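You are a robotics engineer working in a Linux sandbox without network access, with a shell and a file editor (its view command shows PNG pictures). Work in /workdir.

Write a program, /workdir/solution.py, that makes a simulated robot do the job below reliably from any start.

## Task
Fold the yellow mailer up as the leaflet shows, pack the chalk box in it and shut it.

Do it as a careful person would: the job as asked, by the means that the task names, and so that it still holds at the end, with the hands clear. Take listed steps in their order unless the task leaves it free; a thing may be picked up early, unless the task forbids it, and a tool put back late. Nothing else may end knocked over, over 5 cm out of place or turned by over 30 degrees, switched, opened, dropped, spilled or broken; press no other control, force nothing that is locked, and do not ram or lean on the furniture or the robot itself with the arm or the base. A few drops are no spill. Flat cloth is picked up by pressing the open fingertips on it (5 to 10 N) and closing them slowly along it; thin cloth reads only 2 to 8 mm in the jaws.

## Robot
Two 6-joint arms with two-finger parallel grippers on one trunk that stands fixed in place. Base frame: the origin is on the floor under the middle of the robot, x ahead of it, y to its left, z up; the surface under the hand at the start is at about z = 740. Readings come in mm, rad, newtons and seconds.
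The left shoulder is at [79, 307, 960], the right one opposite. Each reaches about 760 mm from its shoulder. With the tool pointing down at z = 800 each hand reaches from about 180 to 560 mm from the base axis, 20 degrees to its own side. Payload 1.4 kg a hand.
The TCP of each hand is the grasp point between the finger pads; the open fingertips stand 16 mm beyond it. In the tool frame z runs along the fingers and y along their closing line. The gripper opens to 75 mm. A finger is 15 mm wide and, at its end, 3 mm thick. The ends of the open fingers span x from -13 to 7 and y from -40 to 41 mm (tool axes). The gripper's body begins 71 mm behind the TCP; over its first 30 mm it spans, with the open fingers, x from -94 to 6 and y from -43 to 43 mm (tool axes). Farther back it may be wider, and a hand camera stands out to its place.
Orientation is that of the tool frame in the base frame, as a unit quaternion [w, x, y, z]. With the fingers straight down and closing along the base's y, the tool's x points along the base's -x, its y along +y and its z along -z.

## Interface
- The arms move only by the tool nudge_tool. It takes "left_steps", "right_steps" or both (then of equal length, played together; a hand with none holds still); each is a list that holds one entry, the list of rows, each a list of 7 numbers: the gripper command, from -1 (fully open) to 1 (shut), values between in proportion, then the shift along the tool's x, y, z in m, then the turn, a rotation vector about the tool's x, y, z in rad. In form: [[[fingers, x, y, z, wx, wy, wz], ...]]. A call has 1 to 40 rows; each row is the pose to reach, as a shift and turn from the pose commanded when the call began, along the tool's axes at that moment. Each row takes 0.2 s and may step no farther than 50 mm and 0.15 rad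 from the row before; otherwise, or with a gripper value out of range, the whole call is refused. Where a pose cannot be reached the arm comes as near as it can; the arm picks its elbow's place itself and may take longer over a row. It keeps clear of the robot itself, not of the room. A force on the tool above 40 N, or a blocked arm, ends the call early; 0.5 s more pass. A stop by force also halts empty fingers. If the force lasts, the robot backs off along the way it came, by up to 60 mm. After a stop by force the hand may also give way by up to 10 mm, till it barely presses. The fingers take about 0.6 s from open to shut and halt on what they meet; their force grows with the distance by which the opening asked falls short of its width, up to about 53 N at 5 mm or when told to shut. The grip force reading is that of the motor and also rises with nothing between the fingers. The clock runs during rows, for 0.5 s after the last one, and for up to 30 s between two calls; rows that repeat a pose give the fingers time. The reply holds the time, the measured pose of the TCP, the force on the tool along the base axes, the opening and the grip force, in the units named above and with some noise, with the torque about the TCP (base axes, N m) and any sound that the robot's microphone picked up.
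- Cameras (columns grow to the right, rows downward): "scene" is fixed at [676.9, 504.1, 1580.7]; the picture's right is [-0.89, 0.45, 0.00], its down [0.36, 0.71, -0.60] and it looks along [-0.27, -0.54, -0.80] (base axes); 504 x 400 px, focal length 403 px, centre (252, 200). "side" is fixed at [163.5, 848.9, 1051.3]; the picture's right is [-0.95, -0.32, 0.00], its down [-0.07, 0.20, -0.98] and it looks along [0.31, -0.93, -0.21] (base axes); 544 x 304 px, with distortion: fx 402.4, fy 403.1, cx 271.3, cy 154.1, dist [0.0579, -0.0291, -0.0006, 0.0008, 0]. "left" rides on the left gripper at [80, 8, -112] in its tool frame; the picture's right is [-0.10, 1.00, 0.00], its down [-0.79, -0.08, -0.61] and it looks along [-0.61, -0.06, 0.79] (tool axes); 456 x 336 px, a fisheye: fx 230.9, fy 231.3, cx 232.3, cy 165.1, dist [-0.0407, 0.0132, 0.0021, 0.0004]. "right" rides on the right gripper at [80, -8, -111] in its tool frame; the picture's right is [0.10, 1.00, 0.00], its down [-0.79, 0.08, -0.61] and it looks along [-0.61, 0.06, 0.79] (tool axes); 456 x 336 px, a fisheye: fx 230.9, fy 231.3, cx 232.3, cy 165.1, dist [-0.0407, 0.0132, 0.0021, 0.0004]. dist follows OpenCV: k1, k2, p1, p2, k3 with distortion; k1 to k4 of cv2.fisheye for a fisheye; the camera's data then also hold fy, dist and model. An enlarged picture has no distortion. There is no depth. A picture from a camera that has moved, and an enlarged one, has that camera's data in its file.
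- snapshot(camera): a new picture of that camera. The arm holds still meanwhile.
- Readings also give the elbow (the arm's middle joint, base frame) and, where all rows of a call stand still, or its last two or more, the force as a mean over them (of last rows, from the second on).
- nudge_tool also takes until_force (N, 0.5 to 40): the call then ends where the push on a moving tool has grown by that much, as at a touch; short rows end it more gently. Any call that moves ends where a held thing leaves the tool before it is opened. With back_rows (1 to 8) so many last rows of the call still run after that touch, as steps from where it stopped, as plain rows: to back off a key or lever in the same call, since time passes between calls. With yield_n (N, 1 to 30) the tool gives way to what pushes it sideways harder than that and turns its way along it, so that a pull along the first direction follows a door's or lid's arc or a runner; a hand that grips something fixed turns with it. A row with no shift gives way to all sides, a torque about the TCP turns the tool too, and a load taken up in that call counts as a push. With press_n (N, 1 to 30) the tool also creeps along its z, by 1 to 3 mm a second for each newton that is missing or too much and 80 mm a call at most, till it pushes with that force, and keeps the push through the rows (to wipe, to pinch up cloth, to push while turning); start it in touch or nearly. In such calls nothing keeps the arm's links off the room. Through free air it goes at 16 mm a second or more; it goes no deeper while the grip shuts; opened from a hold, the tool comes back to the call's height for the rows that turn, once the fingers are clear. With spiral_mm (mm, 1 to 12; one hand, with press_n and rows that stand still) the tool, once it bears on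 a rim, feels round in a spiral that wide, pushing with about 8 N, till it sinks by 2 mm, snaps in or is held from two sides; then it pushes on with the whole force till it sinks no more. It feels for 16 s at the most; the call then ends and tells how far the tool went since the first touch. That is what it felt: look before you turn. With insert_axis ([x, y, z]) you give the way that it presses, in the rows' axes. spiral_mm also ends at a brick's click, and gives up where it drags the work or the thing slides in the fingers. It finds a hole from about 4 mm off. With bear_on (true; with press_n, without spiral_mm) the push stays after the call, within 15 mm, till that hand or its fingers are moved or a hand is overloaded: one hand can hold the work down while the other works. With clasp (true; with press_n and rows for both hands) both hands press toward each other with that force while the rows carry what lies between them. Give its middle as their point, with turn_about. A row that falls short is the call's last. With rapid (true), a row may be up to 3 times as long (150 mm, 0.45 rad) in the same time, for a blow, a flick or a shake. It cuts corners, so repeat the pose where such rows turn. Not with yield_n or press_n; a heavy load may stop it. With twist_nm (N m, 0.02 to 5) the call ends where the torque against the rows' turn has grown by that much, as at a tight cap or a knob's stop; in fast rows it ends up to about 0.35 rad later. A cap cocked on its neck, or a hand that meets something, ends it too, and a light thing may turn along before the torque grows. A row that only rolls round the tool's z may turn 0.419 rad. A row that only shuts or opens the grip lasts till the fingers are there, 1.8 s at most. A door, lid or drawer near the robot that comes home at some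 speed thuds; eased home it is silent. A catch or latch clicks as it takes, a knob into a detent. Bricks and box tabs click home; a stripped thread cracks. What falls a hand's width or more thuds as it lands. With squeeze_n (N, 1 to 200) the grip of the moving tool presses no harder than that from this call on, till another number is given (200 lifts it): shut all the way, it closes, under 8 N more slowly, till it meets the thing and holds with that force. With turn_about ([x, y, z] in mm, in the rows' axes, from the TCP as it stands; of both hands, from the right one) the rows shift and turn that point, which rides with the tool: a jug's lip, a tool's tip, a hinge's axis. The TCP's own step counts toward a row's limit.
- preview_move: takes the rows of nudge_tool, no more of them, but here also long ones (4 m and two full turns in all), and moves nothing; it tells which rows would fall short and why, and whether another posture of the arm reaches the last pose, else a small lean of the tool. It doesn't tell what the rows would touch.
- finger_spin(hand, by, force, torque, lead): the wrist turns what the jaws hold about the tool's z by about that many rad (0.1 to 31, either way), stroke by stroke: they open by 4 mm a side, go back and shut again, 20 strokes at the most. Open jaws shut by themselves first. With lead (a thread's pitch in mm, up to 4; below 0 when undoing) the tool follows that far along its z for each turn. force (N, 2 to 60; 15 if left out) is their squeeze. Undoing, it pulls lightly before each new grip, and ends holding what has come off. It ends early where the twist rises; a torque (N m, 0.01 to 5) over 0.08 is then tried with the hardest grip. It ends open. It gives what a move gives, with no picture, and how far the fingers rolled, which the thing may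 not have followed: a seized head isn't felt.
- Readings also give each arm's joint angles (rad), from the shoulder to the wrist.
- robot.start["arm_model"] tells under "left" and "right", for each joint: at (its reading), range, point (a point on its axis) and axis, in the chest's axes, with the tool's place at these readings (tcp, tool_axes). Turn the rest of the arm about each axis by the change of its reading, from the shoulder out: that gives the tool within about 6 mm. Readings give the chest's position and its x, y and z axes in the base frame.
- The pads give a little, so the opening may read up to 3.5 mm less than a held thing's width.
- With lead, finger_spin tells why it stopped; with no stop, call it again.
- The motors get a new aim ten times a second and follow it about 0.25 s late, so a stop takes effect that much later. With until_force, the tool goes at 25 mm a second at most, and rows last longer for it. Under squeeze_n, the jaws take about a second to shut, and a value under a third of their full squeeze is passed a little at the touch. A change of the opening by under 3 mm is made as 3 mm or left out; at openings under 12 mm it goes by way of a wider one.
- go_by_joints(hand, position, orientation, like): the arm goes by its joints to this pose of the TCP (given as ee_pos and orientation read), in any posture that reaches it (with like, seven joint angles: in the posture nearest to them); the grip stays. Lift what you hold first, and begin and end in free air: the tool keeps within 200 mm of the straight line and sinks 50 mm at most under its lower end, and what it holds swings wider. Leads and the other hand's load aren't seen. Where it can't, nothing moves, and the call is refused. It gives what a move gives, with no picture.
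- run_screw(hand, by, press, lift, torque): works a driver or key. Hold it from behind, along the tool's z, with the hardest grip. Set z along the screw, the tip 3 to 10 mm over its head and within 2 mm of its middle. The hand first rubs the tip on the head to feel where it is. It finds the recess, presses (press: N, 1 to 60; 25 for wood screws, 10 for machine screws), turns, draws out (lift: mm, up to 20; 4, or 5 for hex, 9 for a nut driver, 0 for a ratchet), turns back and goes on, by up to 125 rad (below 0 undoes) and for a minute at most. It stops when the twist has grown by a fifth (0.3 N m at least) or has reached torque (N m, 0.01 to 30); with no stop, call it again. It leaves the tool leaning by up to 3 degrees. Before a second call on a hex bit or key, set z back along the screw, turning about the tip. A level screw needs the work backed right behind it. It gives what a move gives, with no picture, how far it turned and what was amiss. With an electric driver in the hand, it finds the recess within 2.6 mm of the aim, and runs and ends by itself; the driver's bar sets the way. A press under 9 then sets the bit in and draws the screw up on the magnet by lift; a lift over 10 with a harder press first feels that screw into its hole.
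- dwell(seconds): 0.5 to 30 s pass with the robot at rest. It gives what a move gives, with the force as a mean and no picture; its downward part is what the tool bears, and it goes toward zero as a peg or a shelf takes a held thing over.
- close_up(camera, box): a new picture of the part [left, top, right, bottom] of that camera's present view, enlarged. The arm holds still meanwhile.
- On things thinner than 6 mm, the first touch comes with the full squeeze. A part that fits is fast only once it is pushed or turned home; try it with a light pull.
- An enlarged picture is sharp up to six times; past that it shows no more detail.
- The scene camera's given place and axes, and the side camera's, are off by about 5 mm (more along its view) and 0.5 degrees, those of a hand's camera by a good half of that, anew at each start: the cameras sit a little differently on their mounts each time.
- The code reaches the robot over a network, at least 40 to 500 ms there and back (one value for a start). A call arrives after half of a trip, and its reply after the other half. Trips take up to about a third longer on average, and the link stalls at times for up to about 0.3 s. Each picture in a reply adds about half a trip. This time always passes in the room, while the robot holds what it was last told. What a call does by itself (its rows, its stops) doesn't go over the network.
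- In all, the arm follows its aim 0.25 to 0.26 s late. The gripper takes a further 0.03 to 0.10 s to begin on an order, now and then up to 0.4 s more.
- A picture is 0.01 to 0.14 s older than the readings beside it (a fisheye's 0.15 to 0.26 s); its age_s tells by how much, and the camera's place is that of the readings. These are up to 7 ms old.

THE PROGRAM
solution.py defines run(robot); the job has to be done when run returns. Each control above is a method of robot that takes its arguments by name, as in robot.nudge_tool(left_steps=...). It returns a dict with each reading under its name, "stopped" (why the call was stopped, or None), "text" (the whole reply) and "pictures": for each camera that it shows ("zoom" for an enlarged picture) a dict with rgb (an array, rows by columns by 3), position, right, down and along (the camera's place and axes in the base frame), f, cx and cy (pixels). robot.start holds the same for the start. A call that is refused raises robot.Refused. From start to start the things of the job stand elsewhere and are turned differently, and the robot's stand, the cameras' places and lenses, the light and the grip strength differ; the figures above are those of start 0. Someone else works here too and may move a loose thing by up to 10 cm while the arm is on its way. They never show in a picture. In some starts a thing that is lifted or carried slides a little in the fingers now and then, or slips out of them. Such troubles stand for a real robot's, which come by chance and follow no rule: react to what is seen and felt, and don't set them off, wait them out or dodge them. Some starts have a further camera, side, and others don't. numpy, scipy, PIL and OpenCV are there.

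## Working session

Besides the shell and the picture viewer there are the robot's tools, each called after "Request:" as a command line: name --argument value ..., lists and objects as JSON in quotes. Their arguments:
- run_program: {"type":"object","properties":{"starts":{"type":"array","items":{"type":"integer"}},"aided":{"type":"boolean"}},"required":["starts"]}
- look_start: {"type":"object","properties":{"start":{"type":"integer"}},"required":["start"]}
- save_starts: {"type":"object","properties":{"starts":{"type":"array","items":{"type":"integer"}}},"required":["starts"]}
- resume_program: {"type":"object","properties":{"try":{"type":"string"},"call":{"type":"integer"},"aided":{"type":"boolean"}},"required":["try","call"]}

Start 0 reads:
clock: 0.0
left_ee_pos: [297.5, 403.7, 949.5]
left_orientation: [0.0, -0.001, 1.0, 0.005]
left_ft_force: [0.8, -0.1, -1.2]
left_torque: [0.01, 0.01, 0.0]
left_opening: 75.1
left_grip_force: 0.0
left_joint angles: [-0.347, 0.11, 0.0, 1.831, 1.197, 1.581, -0.346]
left_elbow: [105.9, 317.1, 1222.0]
right_ee_pos: [325.1, -223.9, 982.7]
right_orientation: [0.0, 0.001, 1.0, 0.002]
right_ft_force: [-0.1, -0.3, -0.7]
right_torque: [0.03, -0.02, 0.03]
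right_opening: 75.1
right_grip_force: 0.0
right_joint angles: [0.239, 0.175, 0.0, 1.625, 1.34, 1.567, 0.241]
right_elbow: [124.3, -284.1, 1220.1]
chest position: [0.1, 0.1, 960.1]
chest axes: [[1.0, 0.0, 0.0], [0.0, 1.0, 0.0], [0.0, 0.0, 1.0]]
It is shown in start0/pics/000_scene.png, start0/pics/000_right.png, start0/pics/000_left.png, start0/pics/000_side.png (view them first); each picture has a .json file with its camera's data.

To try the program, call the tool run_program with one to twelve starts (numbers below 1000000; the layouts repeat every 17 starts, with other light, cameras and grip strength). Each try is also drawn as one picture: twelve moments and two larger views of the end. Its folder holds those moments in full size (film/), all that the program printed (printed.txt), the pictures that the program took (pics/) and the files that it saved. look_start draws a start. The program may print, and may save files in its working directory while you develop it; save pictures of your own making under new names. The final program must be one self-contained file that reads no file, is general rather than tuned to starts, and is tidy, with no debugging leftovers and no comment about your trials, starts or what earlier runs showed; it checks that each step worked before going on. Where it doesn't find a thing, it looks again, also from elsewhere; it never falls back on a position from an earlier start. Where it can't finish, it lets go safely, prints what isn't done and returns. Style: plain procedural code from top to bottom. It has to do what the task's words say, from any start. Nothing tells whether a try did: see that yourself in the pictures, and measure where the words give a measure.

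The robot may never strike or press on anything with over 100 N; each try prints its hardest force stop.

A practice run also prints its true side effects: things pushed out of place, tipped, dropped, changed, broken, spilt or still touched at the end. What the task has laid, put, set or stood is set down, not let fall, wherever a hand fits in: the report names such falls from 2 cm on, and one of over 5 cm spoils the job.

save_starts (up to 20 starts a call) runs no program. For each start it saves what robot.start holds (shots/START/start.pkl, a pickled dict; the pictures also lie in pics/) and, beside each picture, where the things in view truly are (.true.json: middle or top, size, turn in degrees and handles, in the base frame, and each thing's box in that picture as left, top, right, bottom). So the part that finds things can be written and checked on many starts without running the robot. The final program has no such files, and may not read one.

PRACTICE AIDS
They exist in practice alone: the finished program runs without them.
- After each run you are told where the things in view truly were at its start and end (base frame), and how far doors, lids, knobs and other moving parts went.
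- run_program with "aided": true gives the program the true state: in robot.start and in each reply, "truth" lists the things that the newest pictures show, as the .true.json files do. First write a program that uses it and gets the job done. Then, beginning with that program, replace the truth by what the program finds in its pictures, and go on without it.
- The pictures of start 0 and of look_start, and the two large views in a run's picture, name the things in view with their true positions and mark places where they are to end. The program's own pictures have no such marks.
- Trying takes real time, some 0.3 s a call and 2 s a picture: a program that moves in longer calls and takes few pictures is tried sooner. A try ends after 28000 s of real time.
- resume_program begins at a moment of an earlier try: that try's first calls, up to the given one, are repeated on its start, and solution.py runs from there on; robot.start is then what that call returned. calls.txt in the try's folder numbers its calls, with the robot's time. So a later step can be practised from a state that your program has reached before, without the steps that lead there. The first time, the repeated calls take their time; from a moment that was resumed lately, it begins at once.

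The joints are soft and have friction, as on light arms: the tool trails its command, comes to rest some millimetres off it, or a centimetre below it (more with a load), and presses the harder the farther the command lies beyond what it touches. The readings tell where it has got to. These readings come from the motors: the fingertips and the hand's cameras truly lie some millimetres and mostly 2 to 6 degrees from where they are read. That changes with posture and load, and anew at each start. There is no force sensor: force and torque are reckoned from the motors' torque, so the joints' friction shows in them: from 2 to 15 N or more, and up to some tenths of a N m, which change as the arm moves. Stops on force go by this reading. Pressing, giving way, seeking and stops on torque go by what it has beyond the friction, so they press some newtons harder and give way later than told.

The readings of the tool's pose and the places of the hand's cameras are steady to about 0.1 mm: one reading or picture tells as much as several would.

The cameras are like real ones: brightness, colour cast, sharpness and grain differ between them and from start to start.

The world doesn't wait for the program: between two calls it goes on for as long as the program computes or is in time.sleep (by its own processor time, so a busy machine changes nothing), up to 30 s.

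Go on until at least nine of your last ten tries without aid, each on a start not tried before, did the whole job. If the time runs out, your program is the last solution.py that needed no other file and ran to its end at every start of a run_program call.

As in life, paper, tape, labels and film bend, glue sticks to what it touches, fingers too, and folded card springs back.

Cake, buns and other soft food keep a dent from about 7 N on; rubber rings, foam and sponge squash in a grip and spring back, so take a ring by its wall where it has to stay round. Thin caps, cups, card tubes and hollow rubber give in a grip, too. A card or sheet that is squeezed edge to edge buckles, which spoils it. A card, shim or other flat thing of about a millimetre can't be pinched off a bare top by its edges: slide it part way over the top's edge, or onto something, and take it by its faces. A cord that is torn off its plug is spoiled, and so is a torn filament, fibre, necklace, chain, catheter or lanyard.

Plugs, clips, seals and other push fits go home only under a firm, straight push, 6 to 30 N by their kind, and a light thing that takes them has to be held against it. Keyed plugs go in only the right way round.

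```bash
cd /workdir; ls -laR . | head -60; nproc; free -g
```

```text
.:
total 16
drwxr-xr-x  4 agent agent 4096 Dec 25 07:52 .
drwxr-xr-x 22 root  root  4096 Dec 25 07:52 ..
drwxr-xr-x  2 agent agent 4096 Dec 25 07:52 pics
drwxr-xr-x  3 agent agent 4096 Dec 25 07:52 start0

./pics:
total 8
drwxr-xr-x 2 agent agent 4096 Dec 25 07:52 .
drwxr-xr-x 4 agent agent 4096 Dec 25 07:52 ..

./start0:
total 12
drwxr-xr-x 3 agent agent 4096 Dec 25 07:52 .
drwxr-xr-x 4 agent agent 4096 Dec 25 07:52 ..
drwxr-xr-x 2 agent agent 4096 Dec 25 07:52 pics

./start0/pics:
total 1076
drwxr-xr-x 2 agent agent   4096 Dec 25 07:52 .
drwxr-xr-x 3 agent agent   4096 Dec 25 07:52 ..
-rw-r--r-- 1 agent agent    270 Jan  1  1970 000_left.json
-rw-r--r-- 1 agent agent 237075 Jan  1  1970 000_left.png
-rw-r--r-- 1 agent agent    272 Jan  1  1970 000_right.json
-rw-r--r-- 1 agent agent 220365 Jan  1  1970 000_right.png
-rw-r--r-- 1 agent agent    194 Jan  1  1970 000_scene.json
-rw-r--r-- 1 agent agent 336222 Jan  1  1970 000_scene.png
-rw-r--r-- 1 agent agent    276 Jan  1  1970 000_side.json
-rw-r--r-- 1 agent agent 275360 Jan  1  1970 000_side.png
2
               total        used        free      shared  buff/cache   available
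Mem:               3           0           3           0           0           3
Swap:              0           0           0
```

View /workdir/start0/pics/000_scene.png

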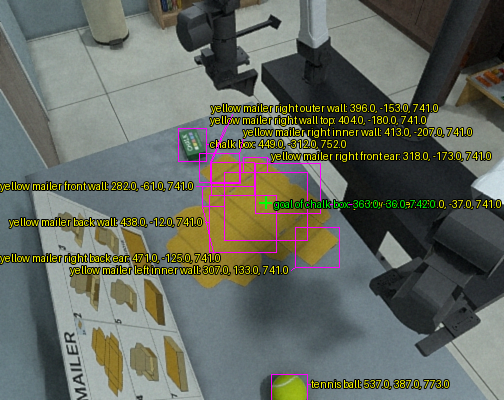

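View /workdir/start0/pics/000_right.png

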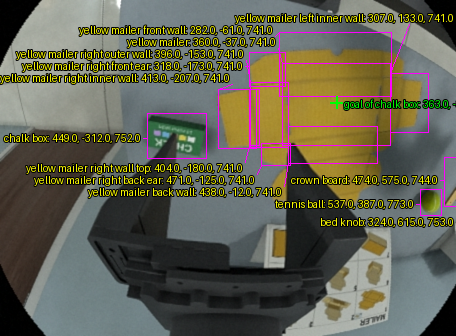

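View /workdir/start0/pics/000_left.png

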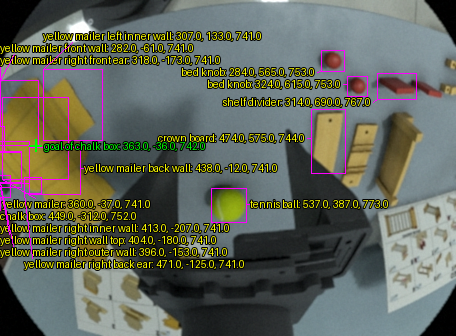

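View /workdir/start0/pics/000_side.png

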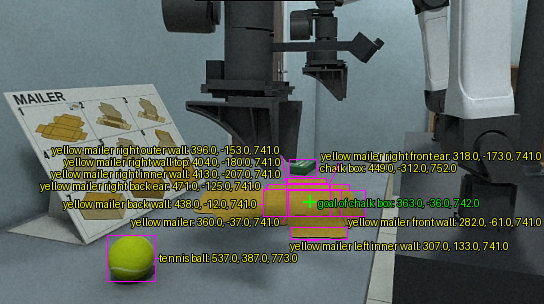

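Request:
save_starts --starts '[0,1,2,3,4,5,6,7,8,9,10,11,12,13,14,15,16]'

```text
shots/0: start.pkl, pics/000_scene.true.json, pics/000_right.true.json, pics/000_left.true.json, pics/000_side.true.json
shots/1: start.pkl, pics/000_scene.true.json, pics/000_right.true.json, pics/000_left.true.json, pics/000_side.true.json
shots/2: start.pkl, pics/000_scene.true.json, pics/000_right.true.json, pics/000_left.true.json, pics/000_side.true.json
shots/3: start.pkl, pics/000_scene.true.json, pics/000_right.true.json, pics/000_left.true.json, pics/000_side.true.json
shots/4: start.pkl, pics/000_scene.true.json, pics/000_right.true.json, pics/000_left.true.json, pics/000_side.true.json
shots/5: start.pkl, pics/000_scene.true.json, pics/000_right.true.json, pics/000_left.true.json, pics/000_side.true.json
shots/6: start.pkl, pics/000_scene.true.json, pics/000_right.true.json, pics/000_left.true.json, pics/000_side.true.json
shots/7: start.pkl, pics/000_scene.true.json, pics/000_right.true.json, pics/000_left.true.json, pics/000_side.true.json
shots/8: start.pkl, pics/000_scene.true.json, pics/000_right.true.json, pics/000_left.true.json, pics/000_side.true.json
shots/9: start.pkl, pics/000_scene.true.json, pics/000_right.true.json, pics/000_left.true.json, pics/000_side.true.json
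shots/10: start.pkl, pics/000_scene.true.json, pics/000_right.true.json, pics/000_left.true.json, pics/000_side.true.json
shots/11: start.pkl, pics/000_scene.true.json, pics/000_right.true.json, pics/000_left.true.json, pics/000_side.true.json
shots/12: start.pkl, pics/000_scene.true.json, pics/000_right.true.json, pics/000_left.true.json, pics/000_side.true.json
shots/13: start.pkl, pics/000_scene.true.json, pics/000_right.true.json, pics/000_left.true.json, pics/000_side.true.json
shots/14: start.pkl, pics/000_scene.true.json, pics/000_right.true.json, pics/000_left.true.json, pics/000_side.true.json
shots/15: start.pkl, pics/000_scene.true.json, pics/000_right.true.json, pics/000_left.true.json, pics/000_side.true.json
shots/16: start.pkl, pics/000_scene.true.json, pics/000_right.true.json, pics/000_left.true.json, pics/000_side.true.json
```

```bash
cd /workdir; cat start0/pics/*.json; python3 -c "import sys,numpy,scipy,cv2,PIL;print(sys.version,numpy.__version__,scipy.__version__,cv2.__version__)"; pip list 2>/dev/null
```

```text
{"position": [217.8, 410.2, 1060.6], "right": [0.0959, 0.9954, 0.0107], "down": [0.7882, -0.0825, 0.61], "along": [0.608, -0.0502, -0.7924], "f": 230.9, "cx": 232.3, "cy": 165.1, "fy": 231.3, "dist": [-0.0407, 0.0132, 0.0021, 0.0004], "model": "fisheye", "age_s": 0.199}{"position": [244.5, -232.8, 1094.4], "right": [-0.0952, 0.9954, 0.0044], "down": [0.7874, 0.0726, 0.6121], "along": [0.609, 0.0617, -0.7908], "f": 230.9, "cx": 232.3, "cy": 165.1, "fy": 231.3, "dist": [-0.0407, 0.0132, 0.0021, 0.0004], "model": "fisheye", "age_s": 0.175}{"position": [676.9, 504.1, 1580.7], "right": [-0.892, 0.4521, 0.0], "down": [0.3613, 0.7129, -0.601], "along": [-0.2717, -0.5361, -0.7992], "f": 402.8, "cx": 252.0, "cy": 200.0, "age_s": 0.124}{"position":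 [163.5, 848.9, 1051.3], "right": [-0.9483, -0.3175, 0.0], "down": [-0.0673, 0.2009, -0.9773], "along": [0.3103, -0.9267, -0.2119], "f": 402.4, "cx": 271.3, "cy": 154.1, "fy": 403.1, "dist": [0.0579, -0.0291, -0.0006, 0.0008, 0], "model": "radial", "age_s": 0.126}3.13.15 (main, Aug  5 2026, 12:25:43) [GCC 15.3.0] 2.3.5 1.16.1 4.12.0
```

```bash
cd /workdir; ls shots/0 shots/0/pics; cat shots/0/pics/000_scene.true.json; echo; cat shots/0/pics/000_right.true.json; python3 -c "
import pickle
d=pickle.load(open('shots/0/start.pkl','rb'))
for k,v in d.items():
    if k=='pictures':
        for c,p in v.items(): print(c,{a:(b if a!='rgb' else b.shape) for a,b in p.items()})
    else: print(k,':',v)
"
```

```text
shots/0:
pics
start.pkl

shots/0/pics:
000_left.json
000_left.png
000_left.true.json
000_right.json
000_right.png
000_right.true.json
000_scene.json
000_scene.png
000_scene.true.json
000_side.json
000_side.png
000_side.true.json
{"time_s": 0.0, "things": [{"name": "yellow mailer", "centre": [360.0, -37.0, 741.0], "size": [191.0, 112.0, 2.0], "yaw": -73.0, "tilt": 0, "foot_top_z": [740.0, 742.0], "box": [224, 172, 307, 240]}, {"name": "chalk box", "centre": [449.0, -312.0, 752.0], "size": [100.0, 52.0, 24.0], "yaw": -96.0, "tilt": 0, "foot_top_z": [740.0, 764.0], "box": [178, 128, 206, 161]}, {"name": "yellow mailer inside", "top": [363.0, -36.0, 742.0], "size": [152.0, 86.0], "yaw": -73.0}, {"name": "yellow mailer right front ear", "centre": [318.0, -173.0, 741.0], "handles": [[327.0, -191.0, 741.0]], "moves": "turns", "axis": [-0.95, -0.3, 0.0], "pivot": [309.0, -151.0, 741.0], "now": -0.0, "shut_open": [90.0, 0.0], "box": [243, 157, 267, 172]}, {"name": "bed knob", "centre": [284.0, 565.0, 753.0], "size": [26.0, 26.0, 25.0], "yaw": 90.0, "tilt": 0, "foot_top_z": [740.0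, 765.0]}, {"name": "yellow mailer right inner wall", "centre": [413.0, -207.0, 741.0], "handles": [[418.0, -224.0, 741.0]], "moves": "turns", "axis": [-0.95, -0.3, 0.0], "pivot": [405.0, -183.0, 741.0], "now": 0.0, "shut_open": [90.0, 0.0], "box": [199, 153, 239, 182]}, {"name": "yellow mailer right wall top", "centre": [404.0, -180.0, 741.0], "moves": "turns", "axis": [-0.95, -0.3, 0.0], "pivot": [404.0, -178.0, 741.0], "now": 0.0, "shut_open": [90.0, 0.0], "box": [210, 162, 240, 183]}, {"name": "yellow mailer right outer wall", "centre": [396.0, -153.0, 741.0], "moves": "turns", "axis": [-0.95, -0.3, 0.0], "pivot": [388.0, -128.0, 741.0], "now": 0.0, "shut_open": [90.0, 0.0], "box": [211, 162, 254, 195]}, {"name": "bed knob", "centre": [324.0, 615.0, 753.0], "size": [26.0, 26.0, 25.0], "yaw": 90.0, "tilt": 0, "foot_top_z": [740.0, 765.0]}, {"name": "yellow mailer front wall", "centre": [282.0, -61.0, 741.0], "moves": "turns", "axis": [-0.3, 0.95, 0.0], "pivot": [306.0, -53.0, 741.0], "now": 0.0, "shut_open": [90.0, 0.0], "box": [255, 163, 320, 213]}, {"name": "tennis ball", "centre": [537.0, 387.0, 773.0], "size": [66.0, 66.0, 66.0], "yaw": 82.0, "tilt": 0, "foot_top_z": [740.0, 806.0], "box": [271, 374, 307, 400]}, {"name": "yellow mailer right back ear", "centre": [471.0, -125.0, 741.0], "handles": [[474.0, -145.0, 741.0]], "moves": "turns", "axis": [-0.95, -0.3, 0.0], "pivot": [466.0, -101.0, 741.0], "now": 0.0, "shut_open": [90.0, 0.0], "box": [202, 186, 224, 206]}, {"name": "crown board", "centre": [474.0, 575.0, 744.0], "size": [48.0, 196.0, 9.0], "yaw": -89.0, "tilt": 0, "foot_top_z": [740.0, 749.0]}, {"name": "shelf divider", "centre": [314.0, 690.0, 767.0], "size": [44.0, 10.0, 54.0], "yaw": -85.0, "tilt": 0, "foot_top_z": [740.0, 793.0]}, {"name": "yellow mailer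 back wall", "centre": [438.0, -12.0, 741.0], "moves": "turns", "axis": [0.3, -0.95, 0.0], "pivot": [413.0, -20.0, 741.0], "now": -0.0, "shut_open": [90.0, 0.0], "box": [209, 195, 276, 252]}, {"name": "yellow mailer left inner wall", "centre": [307.0, 133.0, 741.0], "handles": [[301.0, 150.0, 741.0]], "moves": "turns", "axis": [0.95, 0.3, 0.0], "pivot": [314.0, 109.0, 741.0], "now": 0.0, "shut_open": [90.0, 0.0], "box": [295, 227, 339, 267]}]}
{"time_s": 0.0, "things": [{"name": "yellow mailer", "centre": [360.0, -37.0, 741.0], "size": [191.0, 112.0, 2.0], "yaw": -73.0, "tilt": 0, "foot_top_z": [740.0, 742.0], "box": [282, 63, 390, 145]}, {"name": "chalk box", "centre": [449.0, -312.0, 752.0], "size": [100.0, 52.0, 24.0], "yaw": -96.0, "tilt": 0, "foot_top_z": [740.0, 764.0], "box": [147, 113, 206, 158]}, {"name": "yellow mailer inside", "top": [363.0, -36.0, 742.0], "size": [152.0, 86.0], "yaw": -73.0}, {"name": "yellow mailer right front ear", "centre": [318.0, -173.0, 741.0], "handles": [[327.0, -191.0, 741.0]], "moves": "turns", "axis": [-0.95, -0.3, 0.0], "pivot": [309.0, -151.0, 741.0], "now": -0.0, "shut_open": [90.0, 0.0], "box": [249, 52, 285, 86]}, {"name": "bed knob", "centre": [284.0, 565.0, 753.0], "size": [26.0, 26.0, 25.0], "yaw": 90.0, "tilt": 0, "foot_top_z": [740.0, 765.0]}, {"name": "yellow mailer right inner wall", "centre": [413.0, -207.0, 741.0], "handles": [[418.0, -224.0, 741.0]], "moves": "turns", "axis": [-0.95, -0.3, 0.0], "pivot": [405.0, -183.0, 741.0], "now": 0.0, "shut_open": [90.0, 0.0], "box": [218, 89, 256, 148]}, {"name": "yellow mailer right wall top", "centre": [404.0, -180.0, 741.0], "moves": "turns", "axis": [-0.95, -0.3, 0.0], "pivot": [404.0, -178.0, 741.0], "now": 0.0, "shut_open": [90.0, 0.0], "box": [249, 89, 259, 145]}, {"name":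 "yellow mailer right outer wall", "centre": [396.0, -153.0, 741.0], "moves": "turns", "axis": [-0.95, -0.3, 0.0], "pivot": [388.0, -128.0, 741.0], "now": 0.0, "shut_open": [90.0, 0.0], "box": [250, 82, 288, 147]}, {"name": "bed knob", "centre": [324.0, 615.0, 753.0], "size": [26.0, 26.0, 25.0], "yaw": 90.0, "tilt": 0, "foot_top_z": [740.0, 765.0], "box": [485, 146, 488, 153]}, {"name": "yellow mailer front wall", "centre": [282.0, -61.0, 741.0], "moves": "turns", "axis": [-0.3, 0.95, 0.0], "pivot": [306.0, -53.0, 741.0], "now": 0.0, "shut_open": [90.0, 0.0], "box": [279, 32, 391, 96]}, {"name": "tennis ball", "centre": [537.0, 387.0, 773.0], "size": [66.0, 66.0, 66.0], "yaw": 82.0, "tilt": 0, "foot_top_z": [740.0, 806.0], "box": [420, 189, 441, 215]}, {"name": "yellow mailer right back ear", "centre": [471.0, -125.0, 741.0], "handles": [[474.0, -145.0, 741.0]], "moves": "turns", "axis": [-0.95, -0.3, 0.0], "pivot": [466.0, -101.0, 741.0], "now": 0.0, "shut_open": [90.0, 0.0], "box": [261, 143, 290, 165]}, {"name": "crown board", "centre": [474.0, 575.0, 744.0], "size": [48.0, 196.0, 9.0], "yaw": -89.0, "tilt": 0, "foot_top_z": [740.0, 749.0], "box": [444, 157, 479, 206]}, {"name": "shelf divider", "centre": [314.0, 690.0, 767.0], "size": [44.0, 10.0, 54.0], "yaw": -85.0, "tilt": 0, "foot_top_z": [740.0, 793.0]}, {"name": "yellow mailer back wall", "centre": [438.0, -12.0, 741.0], "moves": "turns", "axis": [0.3, -0.95, 0.0], "pivot": [413.0, -20.0, 741.0], "now": -0.0, "shut_open": [90.0, 0.0], "box": [288, 126, 377, 163]}, {"name": "yellow mailer left inner wall", "centre": [307.0, 133.0, 741.0], "handles": [[301.0, 150.0, 741.0]], "moves": "turns", "axis": [0.95, 0.3, 0.0], "pivot": [314.0, 109.0, 741.0], "now": 0.0, "shut_open": [90.0, 0.0], "box": [390, 73, 428, 132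]}]}stopped : None
text : clock: 0.0
left_ee_pos: [297.5, 403.7, 949.5]
left_orientation: [0.0, -0.001, 1.0, 0.005]
left_ft_force: [0.8, -0.1, -1.2]
left_torque: [0.01, 0.01, 0.0]
left_opening: 75.1
left_grip_force: 0.0
left_joint angles: [-0.347, 0.11, 0.0, 1.831, 1.197, 1.581, -0.346]
left_elbow: [105.9, 317.1, 1222.0]
right_ee_pos: [325.1, -223.9, 982.7]
right_orientation: [0.0, 0.001, 1.0, 0.002]
right_ft_force: [-0.1, -0.3, -0.7]
right_torque: [0.03, -0.02, 0.03]
right_opening: 75.1
right_grip_force: 0.0
right_joint angles: [0.239, 0.175, 0.0, 1.625, 1.34, 1.567, 0.241]
right_elbow: [124.3, -284.1, 1220.1]
chest position: [0.1, 0.1, 960.1]
chest axes: [[1.0, 0.0, 0.0], [0.0, 1.0, 0.0], [0.0, 0.0, 1.0]]
clock : 0.0
left_ee_pos : [297.5, 403.7, 949.5]
left_orientation : [0.0, -0.001, 1.0, 0.005]
left_ft_force : [0.8, -0.1, -1.2]
left_torque : [0.01, 0.01, 0.0]
left_opening : 75.1
left_grip_force : 0.0
left_joint angles : [-0.347, 0.11, 0.0, 1.831, 1.197, 1.581, -0.346]
left_elbow : [105.9, 317.1, 1222.0]
right_ee_pos : [325.1, -223.9, 982.7]
right_orientation : [0.0, 0.001, 1.0, 0.002]
right_ft_force : [-0.1, -0.3, -0.7]
right_torque : [0.03, -0.02, 0.03]
right_opening : 75.1
right_grip_force : 0.0
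right_joint angles : [0.239, 0.175, 0.0, 1.625, 1.34, 1.567, 0.241]
right_elbow : [124.3, -284.1, 1220.1]
chest position : [0.1, 0.1, 960.1]
chest axes : [[1.0, 0.0, 0.0], [0.0, 1.0, 0.0], [0.0, 0.0, 1.0]]
scene {'position': array([ 676.9,  504.1, 1580.7]), 'right': array([-0.892 ,  0.4521,  0.    ]), 'down': array([ 0.3613,  0.7129, -0.601 ]), 'along': array([-0.2717, -0.5361, -0.7992]), 'f': 402.8, 'cx': 252.0, 'cy': 200.0, 'age_s': 0.124, 'rgb': (400, 504, 3)}
right {'position': array([ 244.5, -232.8, 1094.4]), 'right': array([-0.0952,  0.9954,  0.0044]), 'down': array([0.7874, 0.0726, 0.6121]), 'along': array([ 0.609 ,  0.0617, -0.7908]), 'f': 230.9, 'cx': 232.3, 'cy': 165.1, 'fy': 231.3, 'dist': array([-0.0407,  0.0132,  0.0021,  0.0004]), 'model': 'fisheye', 'age_s': 0.175, 'rgb': (336, 456, 3)}
left {'position': array([ 217.8,  410.2, 1060.6]), 'right': array([0.0959, 0.9954, 0.0107]), 'down': array([ 0.7882, -0.0825,  0.61  ]), 'along': array([ 0.608 , -0.0502, -0.7924]), 'f': 230.9, 'cx': 232.3, 'cy': 165.1, 'fy': 231.3, 'dist': array([-0.0407,  0.0132,  0.0021,  0.0004]), 'model': 'fisheye', 'age_s': 0.199, 'rgb': (336, 456, 3)}
side {'position': array([ 163.5,  848.9, 1051.3]), 'right': array([-0.9483, -0.3175,  0.    ]), 'down': array([-0.0673,  0.2009, -0.9773]), 'along': array([ 0.3103, -0.9267, -0.2119]), 'f': 402.4, 'cx': 271.3, 'cy': 154.1, 'fy': 403.1, 'dist': array([ 0.0579, -0.0291, -0.0006,  0.0008,  0.    ]), 'model': 'radial', 'age_s': 0.126, 'rgb': (304, 544, 3)}
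arm_model : {'left': {'at': [-0.34802, 0.1103, 0.0, 1.83085, 1.19712, 1.58092, -0.3461], 'range': [[-2.58309, 3.01942], [-1.53589, 2.05949], [0.0, 0.0], [0.03491, 3.05433], [-1.53589, 1.53589], [0.03491, 3.10669], [-2.05949, 2.05949]], 'point': [[60.0, 300.0, -40.9], [78.8, 306.8, 0.0], [78.8, 306.8, 0.0], [106.1, 316.7, 262.4], [341.2, 402.0, 229.6], [378.6, 415.6, 155.8], [341.4, 402.5, 120.3]], 'axis': [[0.0, 0.0, -1.0], [-0.341, 0.9401, 0.0], [0.0, 0.0, 0.0], [-0.341, 0.9401, 0.0], [-0.341, 0.9401, 0.0], [0.94, 0.341, 0.0033], [0.0004, -0.0106, 0.9999]], 'slides': [False, False, False, False, False, False, False], 'tcp': [297.4, 403.8, -10.6], 'tool_axes': [[-1.0, -0.0019, 0.0004], [-0.0019, 0.9999, 0.0106], [-0.0004, 0.0106, -0.9999]]}, 'right': {'at': [0.23876, 0.17436, 0.0, 1.62508, 1.34041, 1.56713, 0.24068], 'range': [[-2.58309, 3.01942], [-1.53589, 2.05949], [0.0, 0.0], [0.03491, 3.05433], [-1.53589, 1.53589], [0.03491, 3.10669], [-2.05949, 2.05949]], 'point': [[60.0, -300.0, -40.9], [79.4, -295.2, 0.0], [79.4, -295.2, 0.0], [123.9, -284.4, 260.0], [369.0, -224.8, 262.9], [407.5, -215.4, 189.0], [369.1, -224.6, 153.6]], 'axis': [[0.0, 0.0, 1.0], [-0.2365, 0.9716, 0.0], [0.0, 0.0, 0.0], [-0.2365, 0.9716, 0.0], [-0.2365, 0.9716, 0.0], [-0.9716, -0.2365, -0.0017], [0.0007, 0.004, -1.0]], 'slides': [False, False, False, False, False, False, False], 'tcp': [325.2, -224.0, 22.6], 'tool_axes': [[-1.0, 0.0019, -0.0007], [0.0019, 1.0, 0.004], [0.0007, 0.004, -1.0]]}}
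```

```bash
cd /workdir; python3 -c "
from PIL import Image
for name,rng in (('a',range(0,9)),('b',range(9,17))):
    W=Image.new('RGB',(504*3,400*3))
    for i,s in enumerate(rng):
        im=Image.open(f'shots/{s}/pics/000_scene.png'); print(s,im.size)
        W.paste(im,((i%3)*504,(i//3)*400))
    W.save(f'pics/scenes_{name}.png')
"
```

```text
0 (504, 400)
1 (504, 400)
2 (504, 400)
3 (504, 400)
4 (504, 400)
5 (504, 400)
6 (504, 400)
7 (504, 400)
8 (504, 400)
9 (504, 400)
10 (504, 400)
11 (504, 400)
12 (504, 400)
13 (504, 400)
14 (504, 400)
15 (504, 400)
16 (504, 400)
```

View /workdir/pics/scenes_a.png

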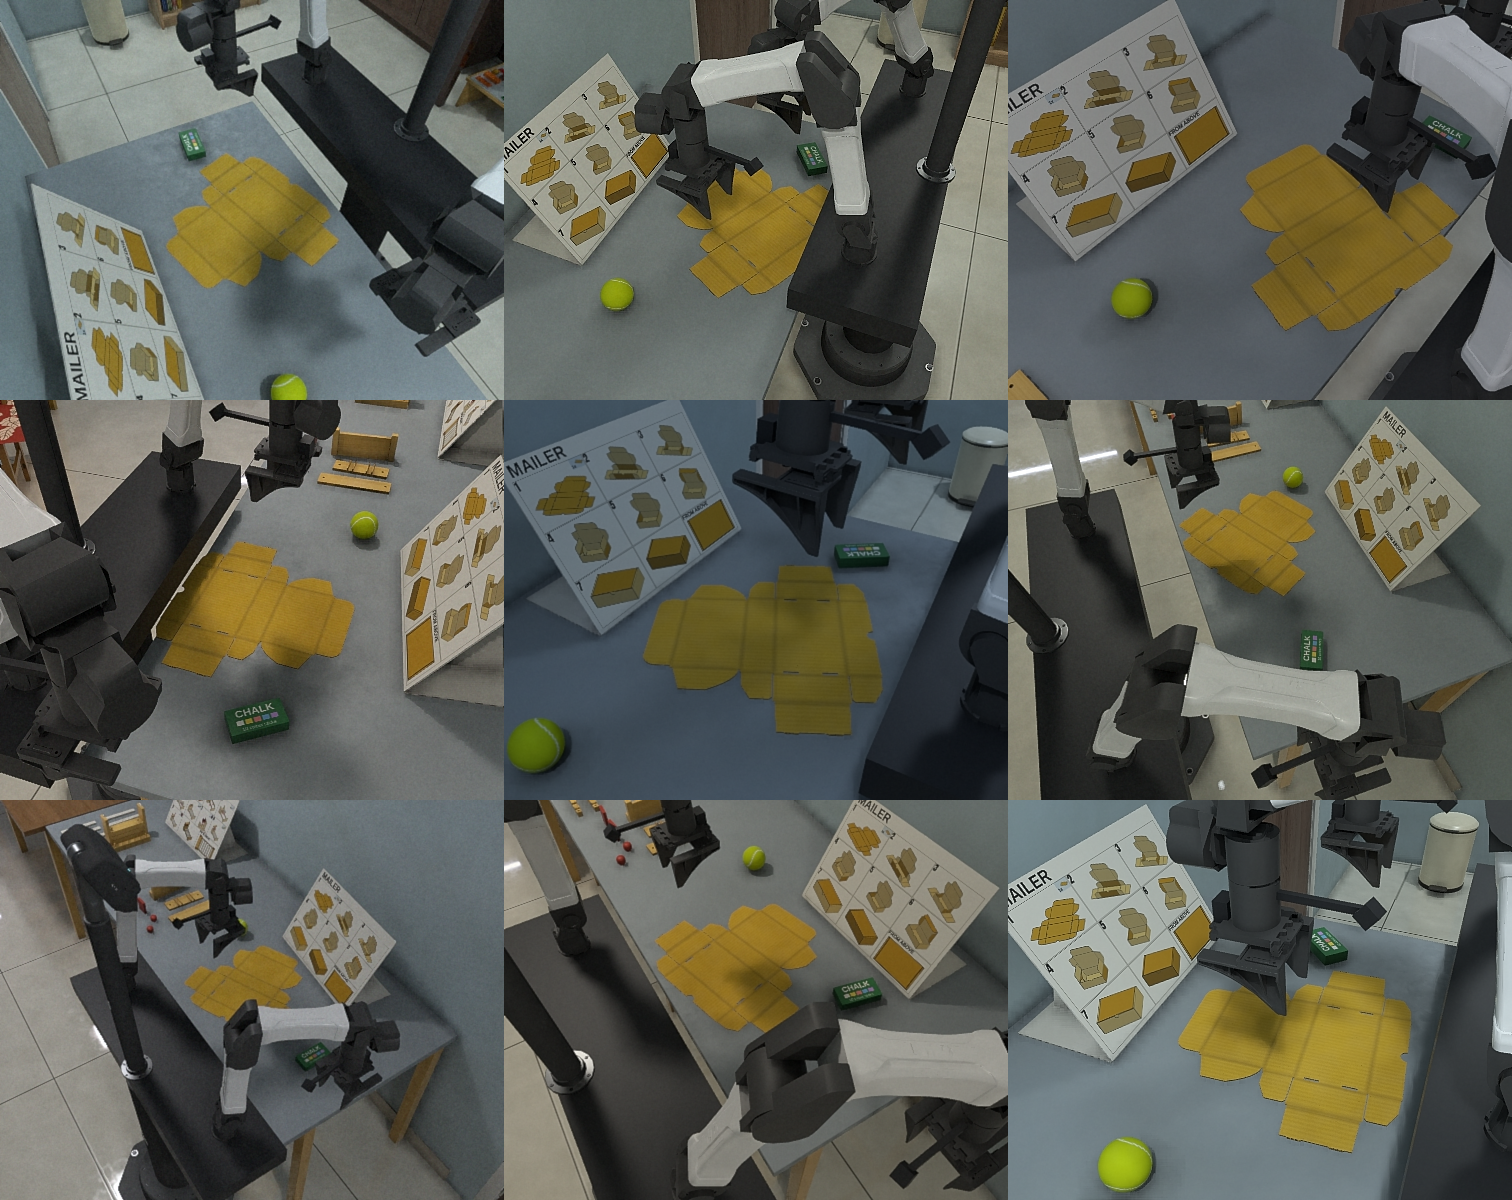

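View /workdir/pics/scenes_b.png

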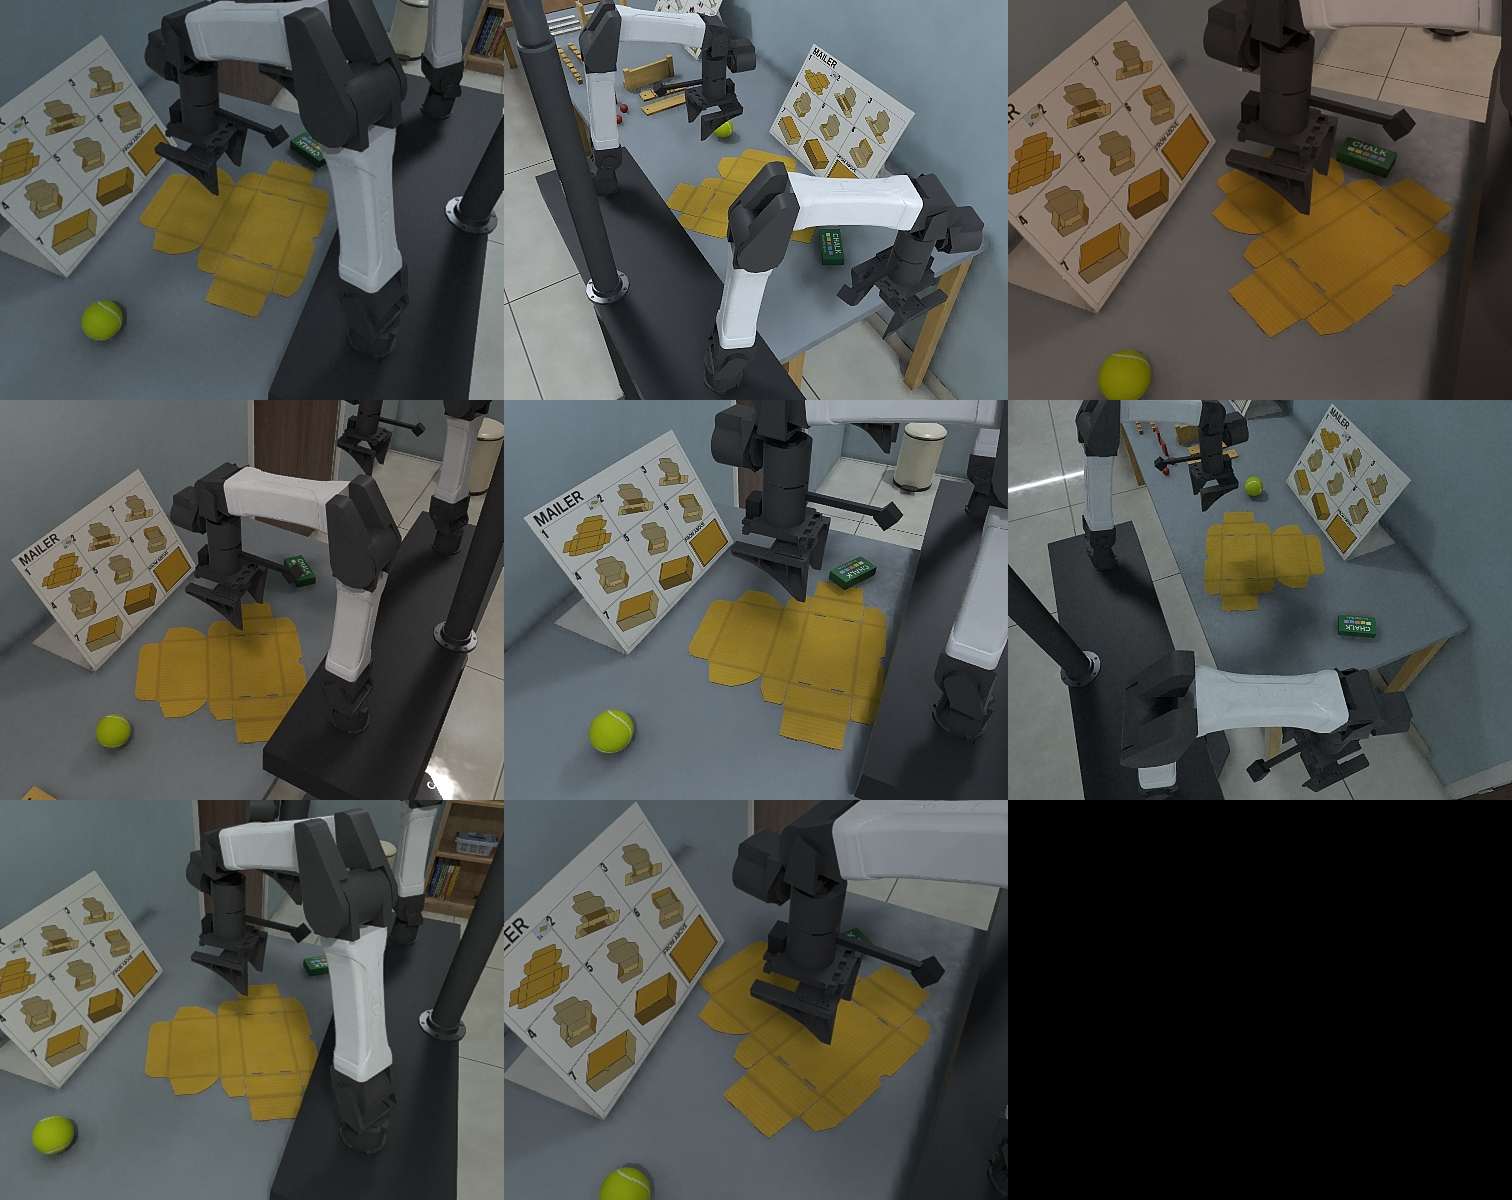

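```bash
cd /workdir; cat > tab.py <<'E'
import json,glob,pickle
for s in range(17):
    T={}
    for f in glob.glob(f'shots/{s}/pics/*.true.json'):
        for t in json.load(open(f))['things']: T[t['name']]=t
    d=pickle.load(open(f'shots/{s}/start.pkl','rb'))
    m=T['yellow mailer'];c=T.get('chalk box')
    print(s,m['centre'],m['size'],m['yaw'],'| chalk',c and (c['centre'],c['size'],c['yaw']),'| ball',T.get('tennis ball',{}).get('centre'),list(d['pictures']),d['left_ee_pos'],d['right_ee_pos'],d['chest position'])
names=set()
for f in glob.glob(f'shots/*/pics/*.true.json'):
    for t in json.load(open(f))['things']: names.add(t['name'])
print(sorted(names))
E
python3 tab.py
cat > solution.py <<'E'
from PIL import Image
def run(robot):
    robot.close_up(camera="scene", box=[0,0,240,190])
    robot.close_up(camera="scene", box=[0,110,240,300])
    for (x,y) in [(0,60),(70,40),(130,10),(20,130),(80,100),(140,60),(40,170),(100,130),(150,90)]:
        robot.close_up(camera="scene", box=[x,y,x+100,y+80])
    robot.close_up(camera="scene", box=[120,140,400,360])
    robot.close_up(camera="scene", box=[250,230,390,340])
    robot.close_up(camera="scene", box=[130,170,270,300])
E
```

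```text
0 [360.0, -37.0, 741.0] [191.0, 112.0, 2.0] -73.0 | chalk ([449.0, -312.0, 752.0], [100.0, 52.0, 24.0], -96.0) | ball [537.0, 387.0, 773.0] ['scene', 'right', 'left', 'side'] [297.5, 403.7, 949.5] [325.1, -223.9, 982.7] [0.1, 0.1, 960.1]
1 [265.0, 226.0, 741.0] [191.0, 112.0, 2.0] -117.0 | chalk ([259.0, -53.0, 752.0], [100.0, 52.0, 24.0], 126.0) | ball None ['scene', 'right', 'left', 'side'] [336.2, 351.1, 950.6] [269.1, 30.6, 950.8] [0.0, 0.0, 960.1]
2 [349.0, 116.0, 741.0] [191.0, 112.0, 2.0] -104.0 | chalk ([375.0, -218.0, 752.0], [100.0, 52.0, 24.0], -179.0) | ball None ['scene', 'right', 'left', 'side'] [304.0, 137.9, 985.5] [307.7, -131.4, 982.7] [0.1, -0.1, 959.9]
3 [247.0, 77.0, 741.0] [191.0, 112.0, 2.0] -91.0 | chalk ([404.0, -200.0, 752.0], [100.0, 52.0, 24.0], 35.0) | ball None ['scene', 'right', 'left', 'side'] [305.0, 136.6, 1000.3] [265.1, -455.8, 1001.9] [-0.0, -0.0, 960.0]
4 [339.0, 160.0, 741.0] [191.0, 112.0, 2.0] -64.0 | chalk ([338.0, -98.0, 752.0], [100.0, 52.0, 24.0], 33.0) | ball None ['scene', 'right', 'left', 'side'] [280.4, 277.6, 1013.5] [268.7, -56.5, 1002.0] [0.1, 0.1, 959.9]
5 [456.0, 195.0, 741.0] [191.0, 112.0, 2.0] -60.0 | chalk ([515.0, -186.0, 752.0], [100.0, 52.0, 24.0], 64.0) | ball None ['scene', 'right', 'left', 'side'] [315.8, 236.8, 951.5] [367.5, -463.2, 951.3] [0.2, 0.0, 959.9]
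6 [389.0, 146.0, 741.0] [191.0, 112.0, 2.0] -66.0 | chalk ([444.0, -188.0, 752.0], [100.0, 52.0, 24.0], 1.0) | ball None ['scene', 'right', 'left', 'side'] [291.8, 161.4, 1021.3] [284.8, -430.6, 1016.7] [-0.1, 0.0, 960.1]
7 [344.0, 147.0, 741.0] [191.0, 112.0, 2.0] -75.0 | chalk ([578.0, -76.0, 752.0], [100.0, 52.0, 24.0], -13.0) | ball None ['scene', 'right', 'left', 'side'] [297.8, 255.5, 996.5] [369.3, -459.5, 950.1] [-0.1, -0.1, 960.0]
8 [304.0, 116.0, 741.0] [191.0, 112.0, 2.0] -84.0 | chalk ([415.0, -145.0, 752.0], [100.0, 52.0, 24.0], -44.0) | ball None ['scene', 'right', 'left', 'side'] [345.2, 256.4, 950.7] [313.5, -113.0, 951.3] [0.0, 0.0, 960.1]
9 [311.0, 85.0, 741.0] [191.0, 112.0, 2.0] -86.0 | chalk ([305.0, -177.0, 752.0], [100.0, 52.0, 24.0], -25.0) | ball None ['scene', 'right', 'left', 'side'] [356.0, 169.0, 950.6] [308.6, -126.1, 951.3] [0.1, 0.1, 960.0]
10 [362.0, 154.0, 741.0] [191.0, 112.0, 2.0] -51.0 | chalk ([484.0, -80.0, 752.0], [100.0, 52.0, 24.0], -121.0) | ball [487.0, 478.0, 773.0] ['scene', 'right', 'left', 'side'] [303.1, 256.9, 976.9] [293.4, -410.4, 996.4] [0.1, -0.3, 960.1]
11 [333.0, 106.0, 741.0] [191.0, 112.0, 2.0] -121.0 | chalk ([355.0, -111.0, 752.0], [100.0, 52.0, 24.0], 172.0) | ball None ['scene', 'right', 'left', 'side'] [376.6, 200.1, 951.6] [282.3, -430.2, 971.2] [-0.1, -0.1, 960.0]
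12 [325.0, 185.0, 741.0] [191.0, 112.0, 2.0] -55.0 | chalk ([387.0, -152.0, 752.0], [100.0, 52.0, 24.0], 139.0) | ball None ['scene', 'right', 'left', 'side'] [284.2, 272.9, 998.9] [301.5, -400.1, 972.3] [0.1, 0.1, 959.9]
13 [278.0, 150.0, 741.0] [191.0, 112.0, 2.0] -81.0 | chalk ([292.0, -92.0, 753.0], [100.0, 52.0, 24.0], 59.0) | ball None ['scene', 'right', 'left', 'side'] [304.8, 251.3, 994.8] [301.1, -394.6, 948.7] [0.1, -0.0, 960.0]
14 [439.0, 271.0, 741.0] [191.0, 112.0, 2.0] -111.0 | chalk ([644.0, -101.0, 752.0], [100.0, 52.0, 24.0], 151.0) | ball None ['scene', 'right', 'left', 'side'] [357.3, 342.0, 950.8] [302.6, -384.4, 949.8] [-0.0, -0.0, 959.9]
15 [295.0, 62.0, 741.0] [191.0, 112.0, 2.0] -64.0 | chalk ([242.0, -260.0, 752.0], [100.0, 52.0, 24.0], 35.0) | ball None ['scene', 'right', 'left', 'side'] [317.4, 105.1, 951.8] [294.6, -156.9, 1011.9] [0.0, -0.0, 960.0]
16 [341.0, 119.0, 741.0] [191.0, 112.0, 2.0] -111.0 | chalk ([399.0, -85.0, 753.0], [100.0, 52.0, 24.0], -126.0) | ball None ['scene', 'right', 'left', 'side'] [320.8, 230.2, 951.0] [289.5, -423.2, 1001.1] [0.1, -0.1, 960.0]
['bed knob', 'chalk box', 'crown board', 'shelf divider', 'tennis ball', 'yellow mailer', 'yellow mailer back wall', 'yellow mailer front wall', 'yellow mailer inside', 'yellow mailer left back ear', 'yellow mailer left front ear', 'yellow mailer left inner wall', 'yellow mailer left lid wing', 'yellow mailer left outer wall', 'yellow mailer left wall top', 'yellow mailer lid', 'yellow mailer right back ear', 'yellow mailer right front ear', 'yellow mailer right inner wall', 'yellow mailer right lid wing', 'yellow mailer right outer wall', 'yellow mailer right wall top', 'yellow mailer tuck flap']
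```

Request:
run_program --starts '[4]' --aided true

```text
start 4: the program ran to its end; ended at 2 s after 14 calls; force stops 0; side effects: none; picture: runs/002_start4/film.png
truly, at the start (base frame, mm): yellow mailer middle [339.0, 160.0, 741.0], turned -64.0 degrees; chalk box middle [338.0, -98.0, 752.0], turned 33.0 degrees; yellow mailer inside top [342.0, 162.0, 742.0], turned -64.0 degrees; yellow mailer left outer wall middle [286.0, 270.0, 741.0], turned to 0.0 degrees (shut 90.0, open 0.0); yellow mailer left wall top middle [273.0, 295.0, 741.0], turned to 0.0 degrees (shut 90.0, open 0.0); yellow mailer right front ear middle [317.0, 19.0, 741.0], turned to -0.0 degrees (shut 90.0, open 0.0); yellow mailer left inner wall middle [261.0, 320.0, 741.0], turned to 0.0 degrees (shut 90.0, open 0.0); yellow mailer left front ear middle [215.0, 231.0, 741.0], turned to -0.0 degrees (shut 90.0, open 0.0); yellow mailer left back ear middle [360.0, 301.0, 741.0], turned to 0.0 degrees (shut 90.0, open 0.0); yellow mailer right inner wall middle [416.0, -1.0, 741.0], turned to 0.0 degrees (shut 90.0, open 0.0); yellow mailer right wall top middle [404.0, 24.0, 741.0], turned to 0.0 degrees (shut 90.0, open 0.0); yellow mailer right outer wall middle [392.0, 50.0, 741.0], turned to 0.0 degrees (shut 90.0, open 0.0); yellow mailer front wall middle [265.0, 124.0, 741.0], turned to 0.0 degrees (shut 90.0, open 0.0); yellow mailer back wall middle [413.0, 195.0, 741.0], turned to -0.0 degrees (shut 90.0, open 0.0); yellow mailer left lid wing middle [441.0, 328.0, 741.0], turned to 0.0 degrees (shut 90.0, open 0.0); yellow mailer lid middle [485.0, 230.0, 741.0], turned to -0.0 degrees (shut 90.0, open 0.0)
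truly, at the end (base frame, mm): yellow mailer middle [339.0, 160.0, 741.0], turned -64.0 degrees; chalk box middle [338.0, -98.0, 752.0], turned 33.0 degrees; yellow mailer inside top [342.0, 162.0, 742.0], turned -64.0 degrees; yellow mailer left outer wall middle [286.0, 270.0, 741.0], turned to 0.0 degrees (shut 90.0, open 0.0); yellow mailer left wall top middle [273.0, 295.0, 741.0], turned to 0.0 degrees (shut 90.0, open 0.0); yellow mailer right front ear middle [317.0, 19.0, 741.0], turned to -0.0 degrees (shut 90.0, open 0.0); yellow mailer left inner wall middle [261.0, 320.0, 741.0], turned to 0.0 degrees (shut 90.0, open 0.0); yellow mailer left front ear middle [215.0, 231.0, 741.0], turned to -0.0 degrees (shut 90.0, open 0.0); yellow mailer left back ear middle [360.0, 301.0, 741.0], turned to 0.0 degrees (shut 90.0, open 0.0); yellow mailer right inner wall middle [416.0, -1.0, 741.0], turned to 0.0 degrees (shut 90.0, open 0.0); yellow mailer right wall top middle [404.0, 24.0, 741.0], turned to 0.0 degrees (shut 90.0, open 0.0); yellow mailer right outer wall middle [392.0, 50.0, 741.0], turned to 0.0 degrees (shut 90.0, open 0.0); yellow mailer front wall middle [265.0, 124.0, 741.0], turned to 0.0 degrees (shut 90.0, open 0.0); yellow mailer back wall middle [413.0, 195.0, 741.0], turned to -0.0 degrees (shut 90.0, open 0.0); yellow mailer left lid wing middle [441.0, 328.0, 741.0], turned to 0.0 degrees (shut 90.0, open 0.0); yellow mailer lid middle [485.0, 230.0, 741.0], turned to -0.0 degrees (shut 90.0, open 0.0)
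truly, parts that move: yellow mailer left outer wall turns from 90 (shut) to 0 (open) degrees: 0 at the start, 0 to 0 on the way, 0 at the end; yellow mailer left wall top turns from 90 (shut) to 0 (open) degrees: 0 at the start, 0 to 0 on the way, 0 at the end; yellow mailer right front ear turns from 90 (shut) to 0 (open) degrees: -0 at the start, -0 to -0 on the way, -0 at the end; yellow mailer left inner wall turns from 90 (shut) to 0 (open) degrees: 0 at the start, 0 to 0 on the way, 0 at the end; yellow mailer left front ear turns from 90 (shut) to 0 (open) degrees: -0 at the start, -0 to -0 on the way, -0 at the end; yellow mailer left back ear turns from 90 (shut) to 0 (open) degrees: 0 at the start, 0 to 0 on the way, 0 at the end; yellow mailer right inner wall turns from 90 (shut) to 0 (open) degrees: 0 at the start, 0 to 0 on the way, 0 at the end; yellow mailer right wall top turns from 90 (shut) to 0 (open) degrees: 0 at the start, 0 to 0 on the way, 0 at the end
```

```bash
cd /workdir; ls runs/002_start4 runs/002_start4/pics; cat runs/002_start4/calls.txt; python3 -c "
from PIL import Image
import glob
for f in sorted(glob.glob('runs/002_start4/pics/*zoom*.png')): print(f,Image.open(f).size)"
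```

```text
runs/002_start4:
calls.txt
film
film.png
pics
printed.txt
solution.py

runs/002_start4/pics:
000_left.json
000_left.png
000_right.json
000_right.png
000_scene.json
000_scene.png
000_side.json
000_side.png
001_zoom.json
001_zoom.png
002_zoom.json
002_zoom.png
003_zoom.json
003_zoom.png
004_zoom.json
004_zoom.png
005_zoom.json
005_zoom.png
006_zoom.json
006_zoom.png
007_zoom.json
007_zoom.png
008_zoom.json
008_zoom.png
009_zoom.json
009_zoom.png
010_zoom.json
010_zoom.png
011_zoom.json
011_zoom.png
012_zoom.json
012_zoom.png
013_zoom.json
013_zoom.png
014_zoom.json
014_zoom.png
1 0.1 s close_up
2 0.3 s close_up
3 0.4 s close_up
4 0.6 s close_up
5 0.8 s close_up
6 0.9 s close_up
7 1.1 s close_up
8 1.2 s close_up
9 1.4 s close_up
10 1.6 s close_up
11 1.7 s close_up
12 1.9 s close_up
13 2.0 s close_up
14 2.2 s close_up
runs/002_start4/pics/001_zoom.png (504, 400)
runs/002_start4/pics/002_zoom.png (504, 400)
runs/002_start4/pics/003_zoom.png (504, 400)
runs/002_start4/pics/004_zoom.png (504, 400)
runs/002_start4/pics/005_zoom.png (504, 400)
runs/002_start4/pics/006_zoom.png (504, 400)
runs/002_start4/pics/007_zoom.png (504, 400)
runs/002_start4/pics/008_zoom.png (504, 400)
runs/002_start4/pics/009_zoom.png (504, 400)
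runs/002_start4/pics/010_zoom.png (504, 400)
runs/002_start4/pics/011_zoom.png (504, 400)
runs/002_start4/pics/012_zoom.png (504, 400)
runs/002_start4/pics/013_zoom.png (504, 400)
runs/002_start4/pics/014_zoom.png (504, 400)
```

```bash
cd /workdir; cat > mont.py <<'E'
import sys
from PIL import Image, ImageDraw
def mont(files,out,cols=3,scale=1.0,label=True):
    ims=[Image.open(f).convert('RGB') for f in files]
    if scale!=1: ims=[i.resize((int(i.width*scale),int(i.height*scale)),Image.LANCZOS) for i in ims]
    w=max(i.width for i in ims);h=max(i.height for i in ims)
    rows=(len(ims)+cols-1)//cols
    W=Image.new('RGB',(w*min(cols,len(ims)),h*rows))
    for k,i in enumerate(ims):
        if label: ImageDraw.Draw(i).text((3,3),files[k].split('/')[-1],fill=(255,0,255))
        W.paste(i,((k%cols)*w,(k//cols)*h))
    W.save(out)
if __name__=='__main__':
    mont(sys.argv[4:],sys.argv[1],int(sys.argv[2]),float(sys.argv[3]))
E
python3 mont.py pics/m1.png 3 1 runs/002_start4/pics/00[3-9]_zoom.png runs/002_start4/pics/01[01]_zoom.png
python3 mont.py pics/m2.png 3 1 runs/002_start4/pics/00[12]_zoom.png runs/002_start4/pics/01[234]_zoom.png
```

```text
(no output)
```

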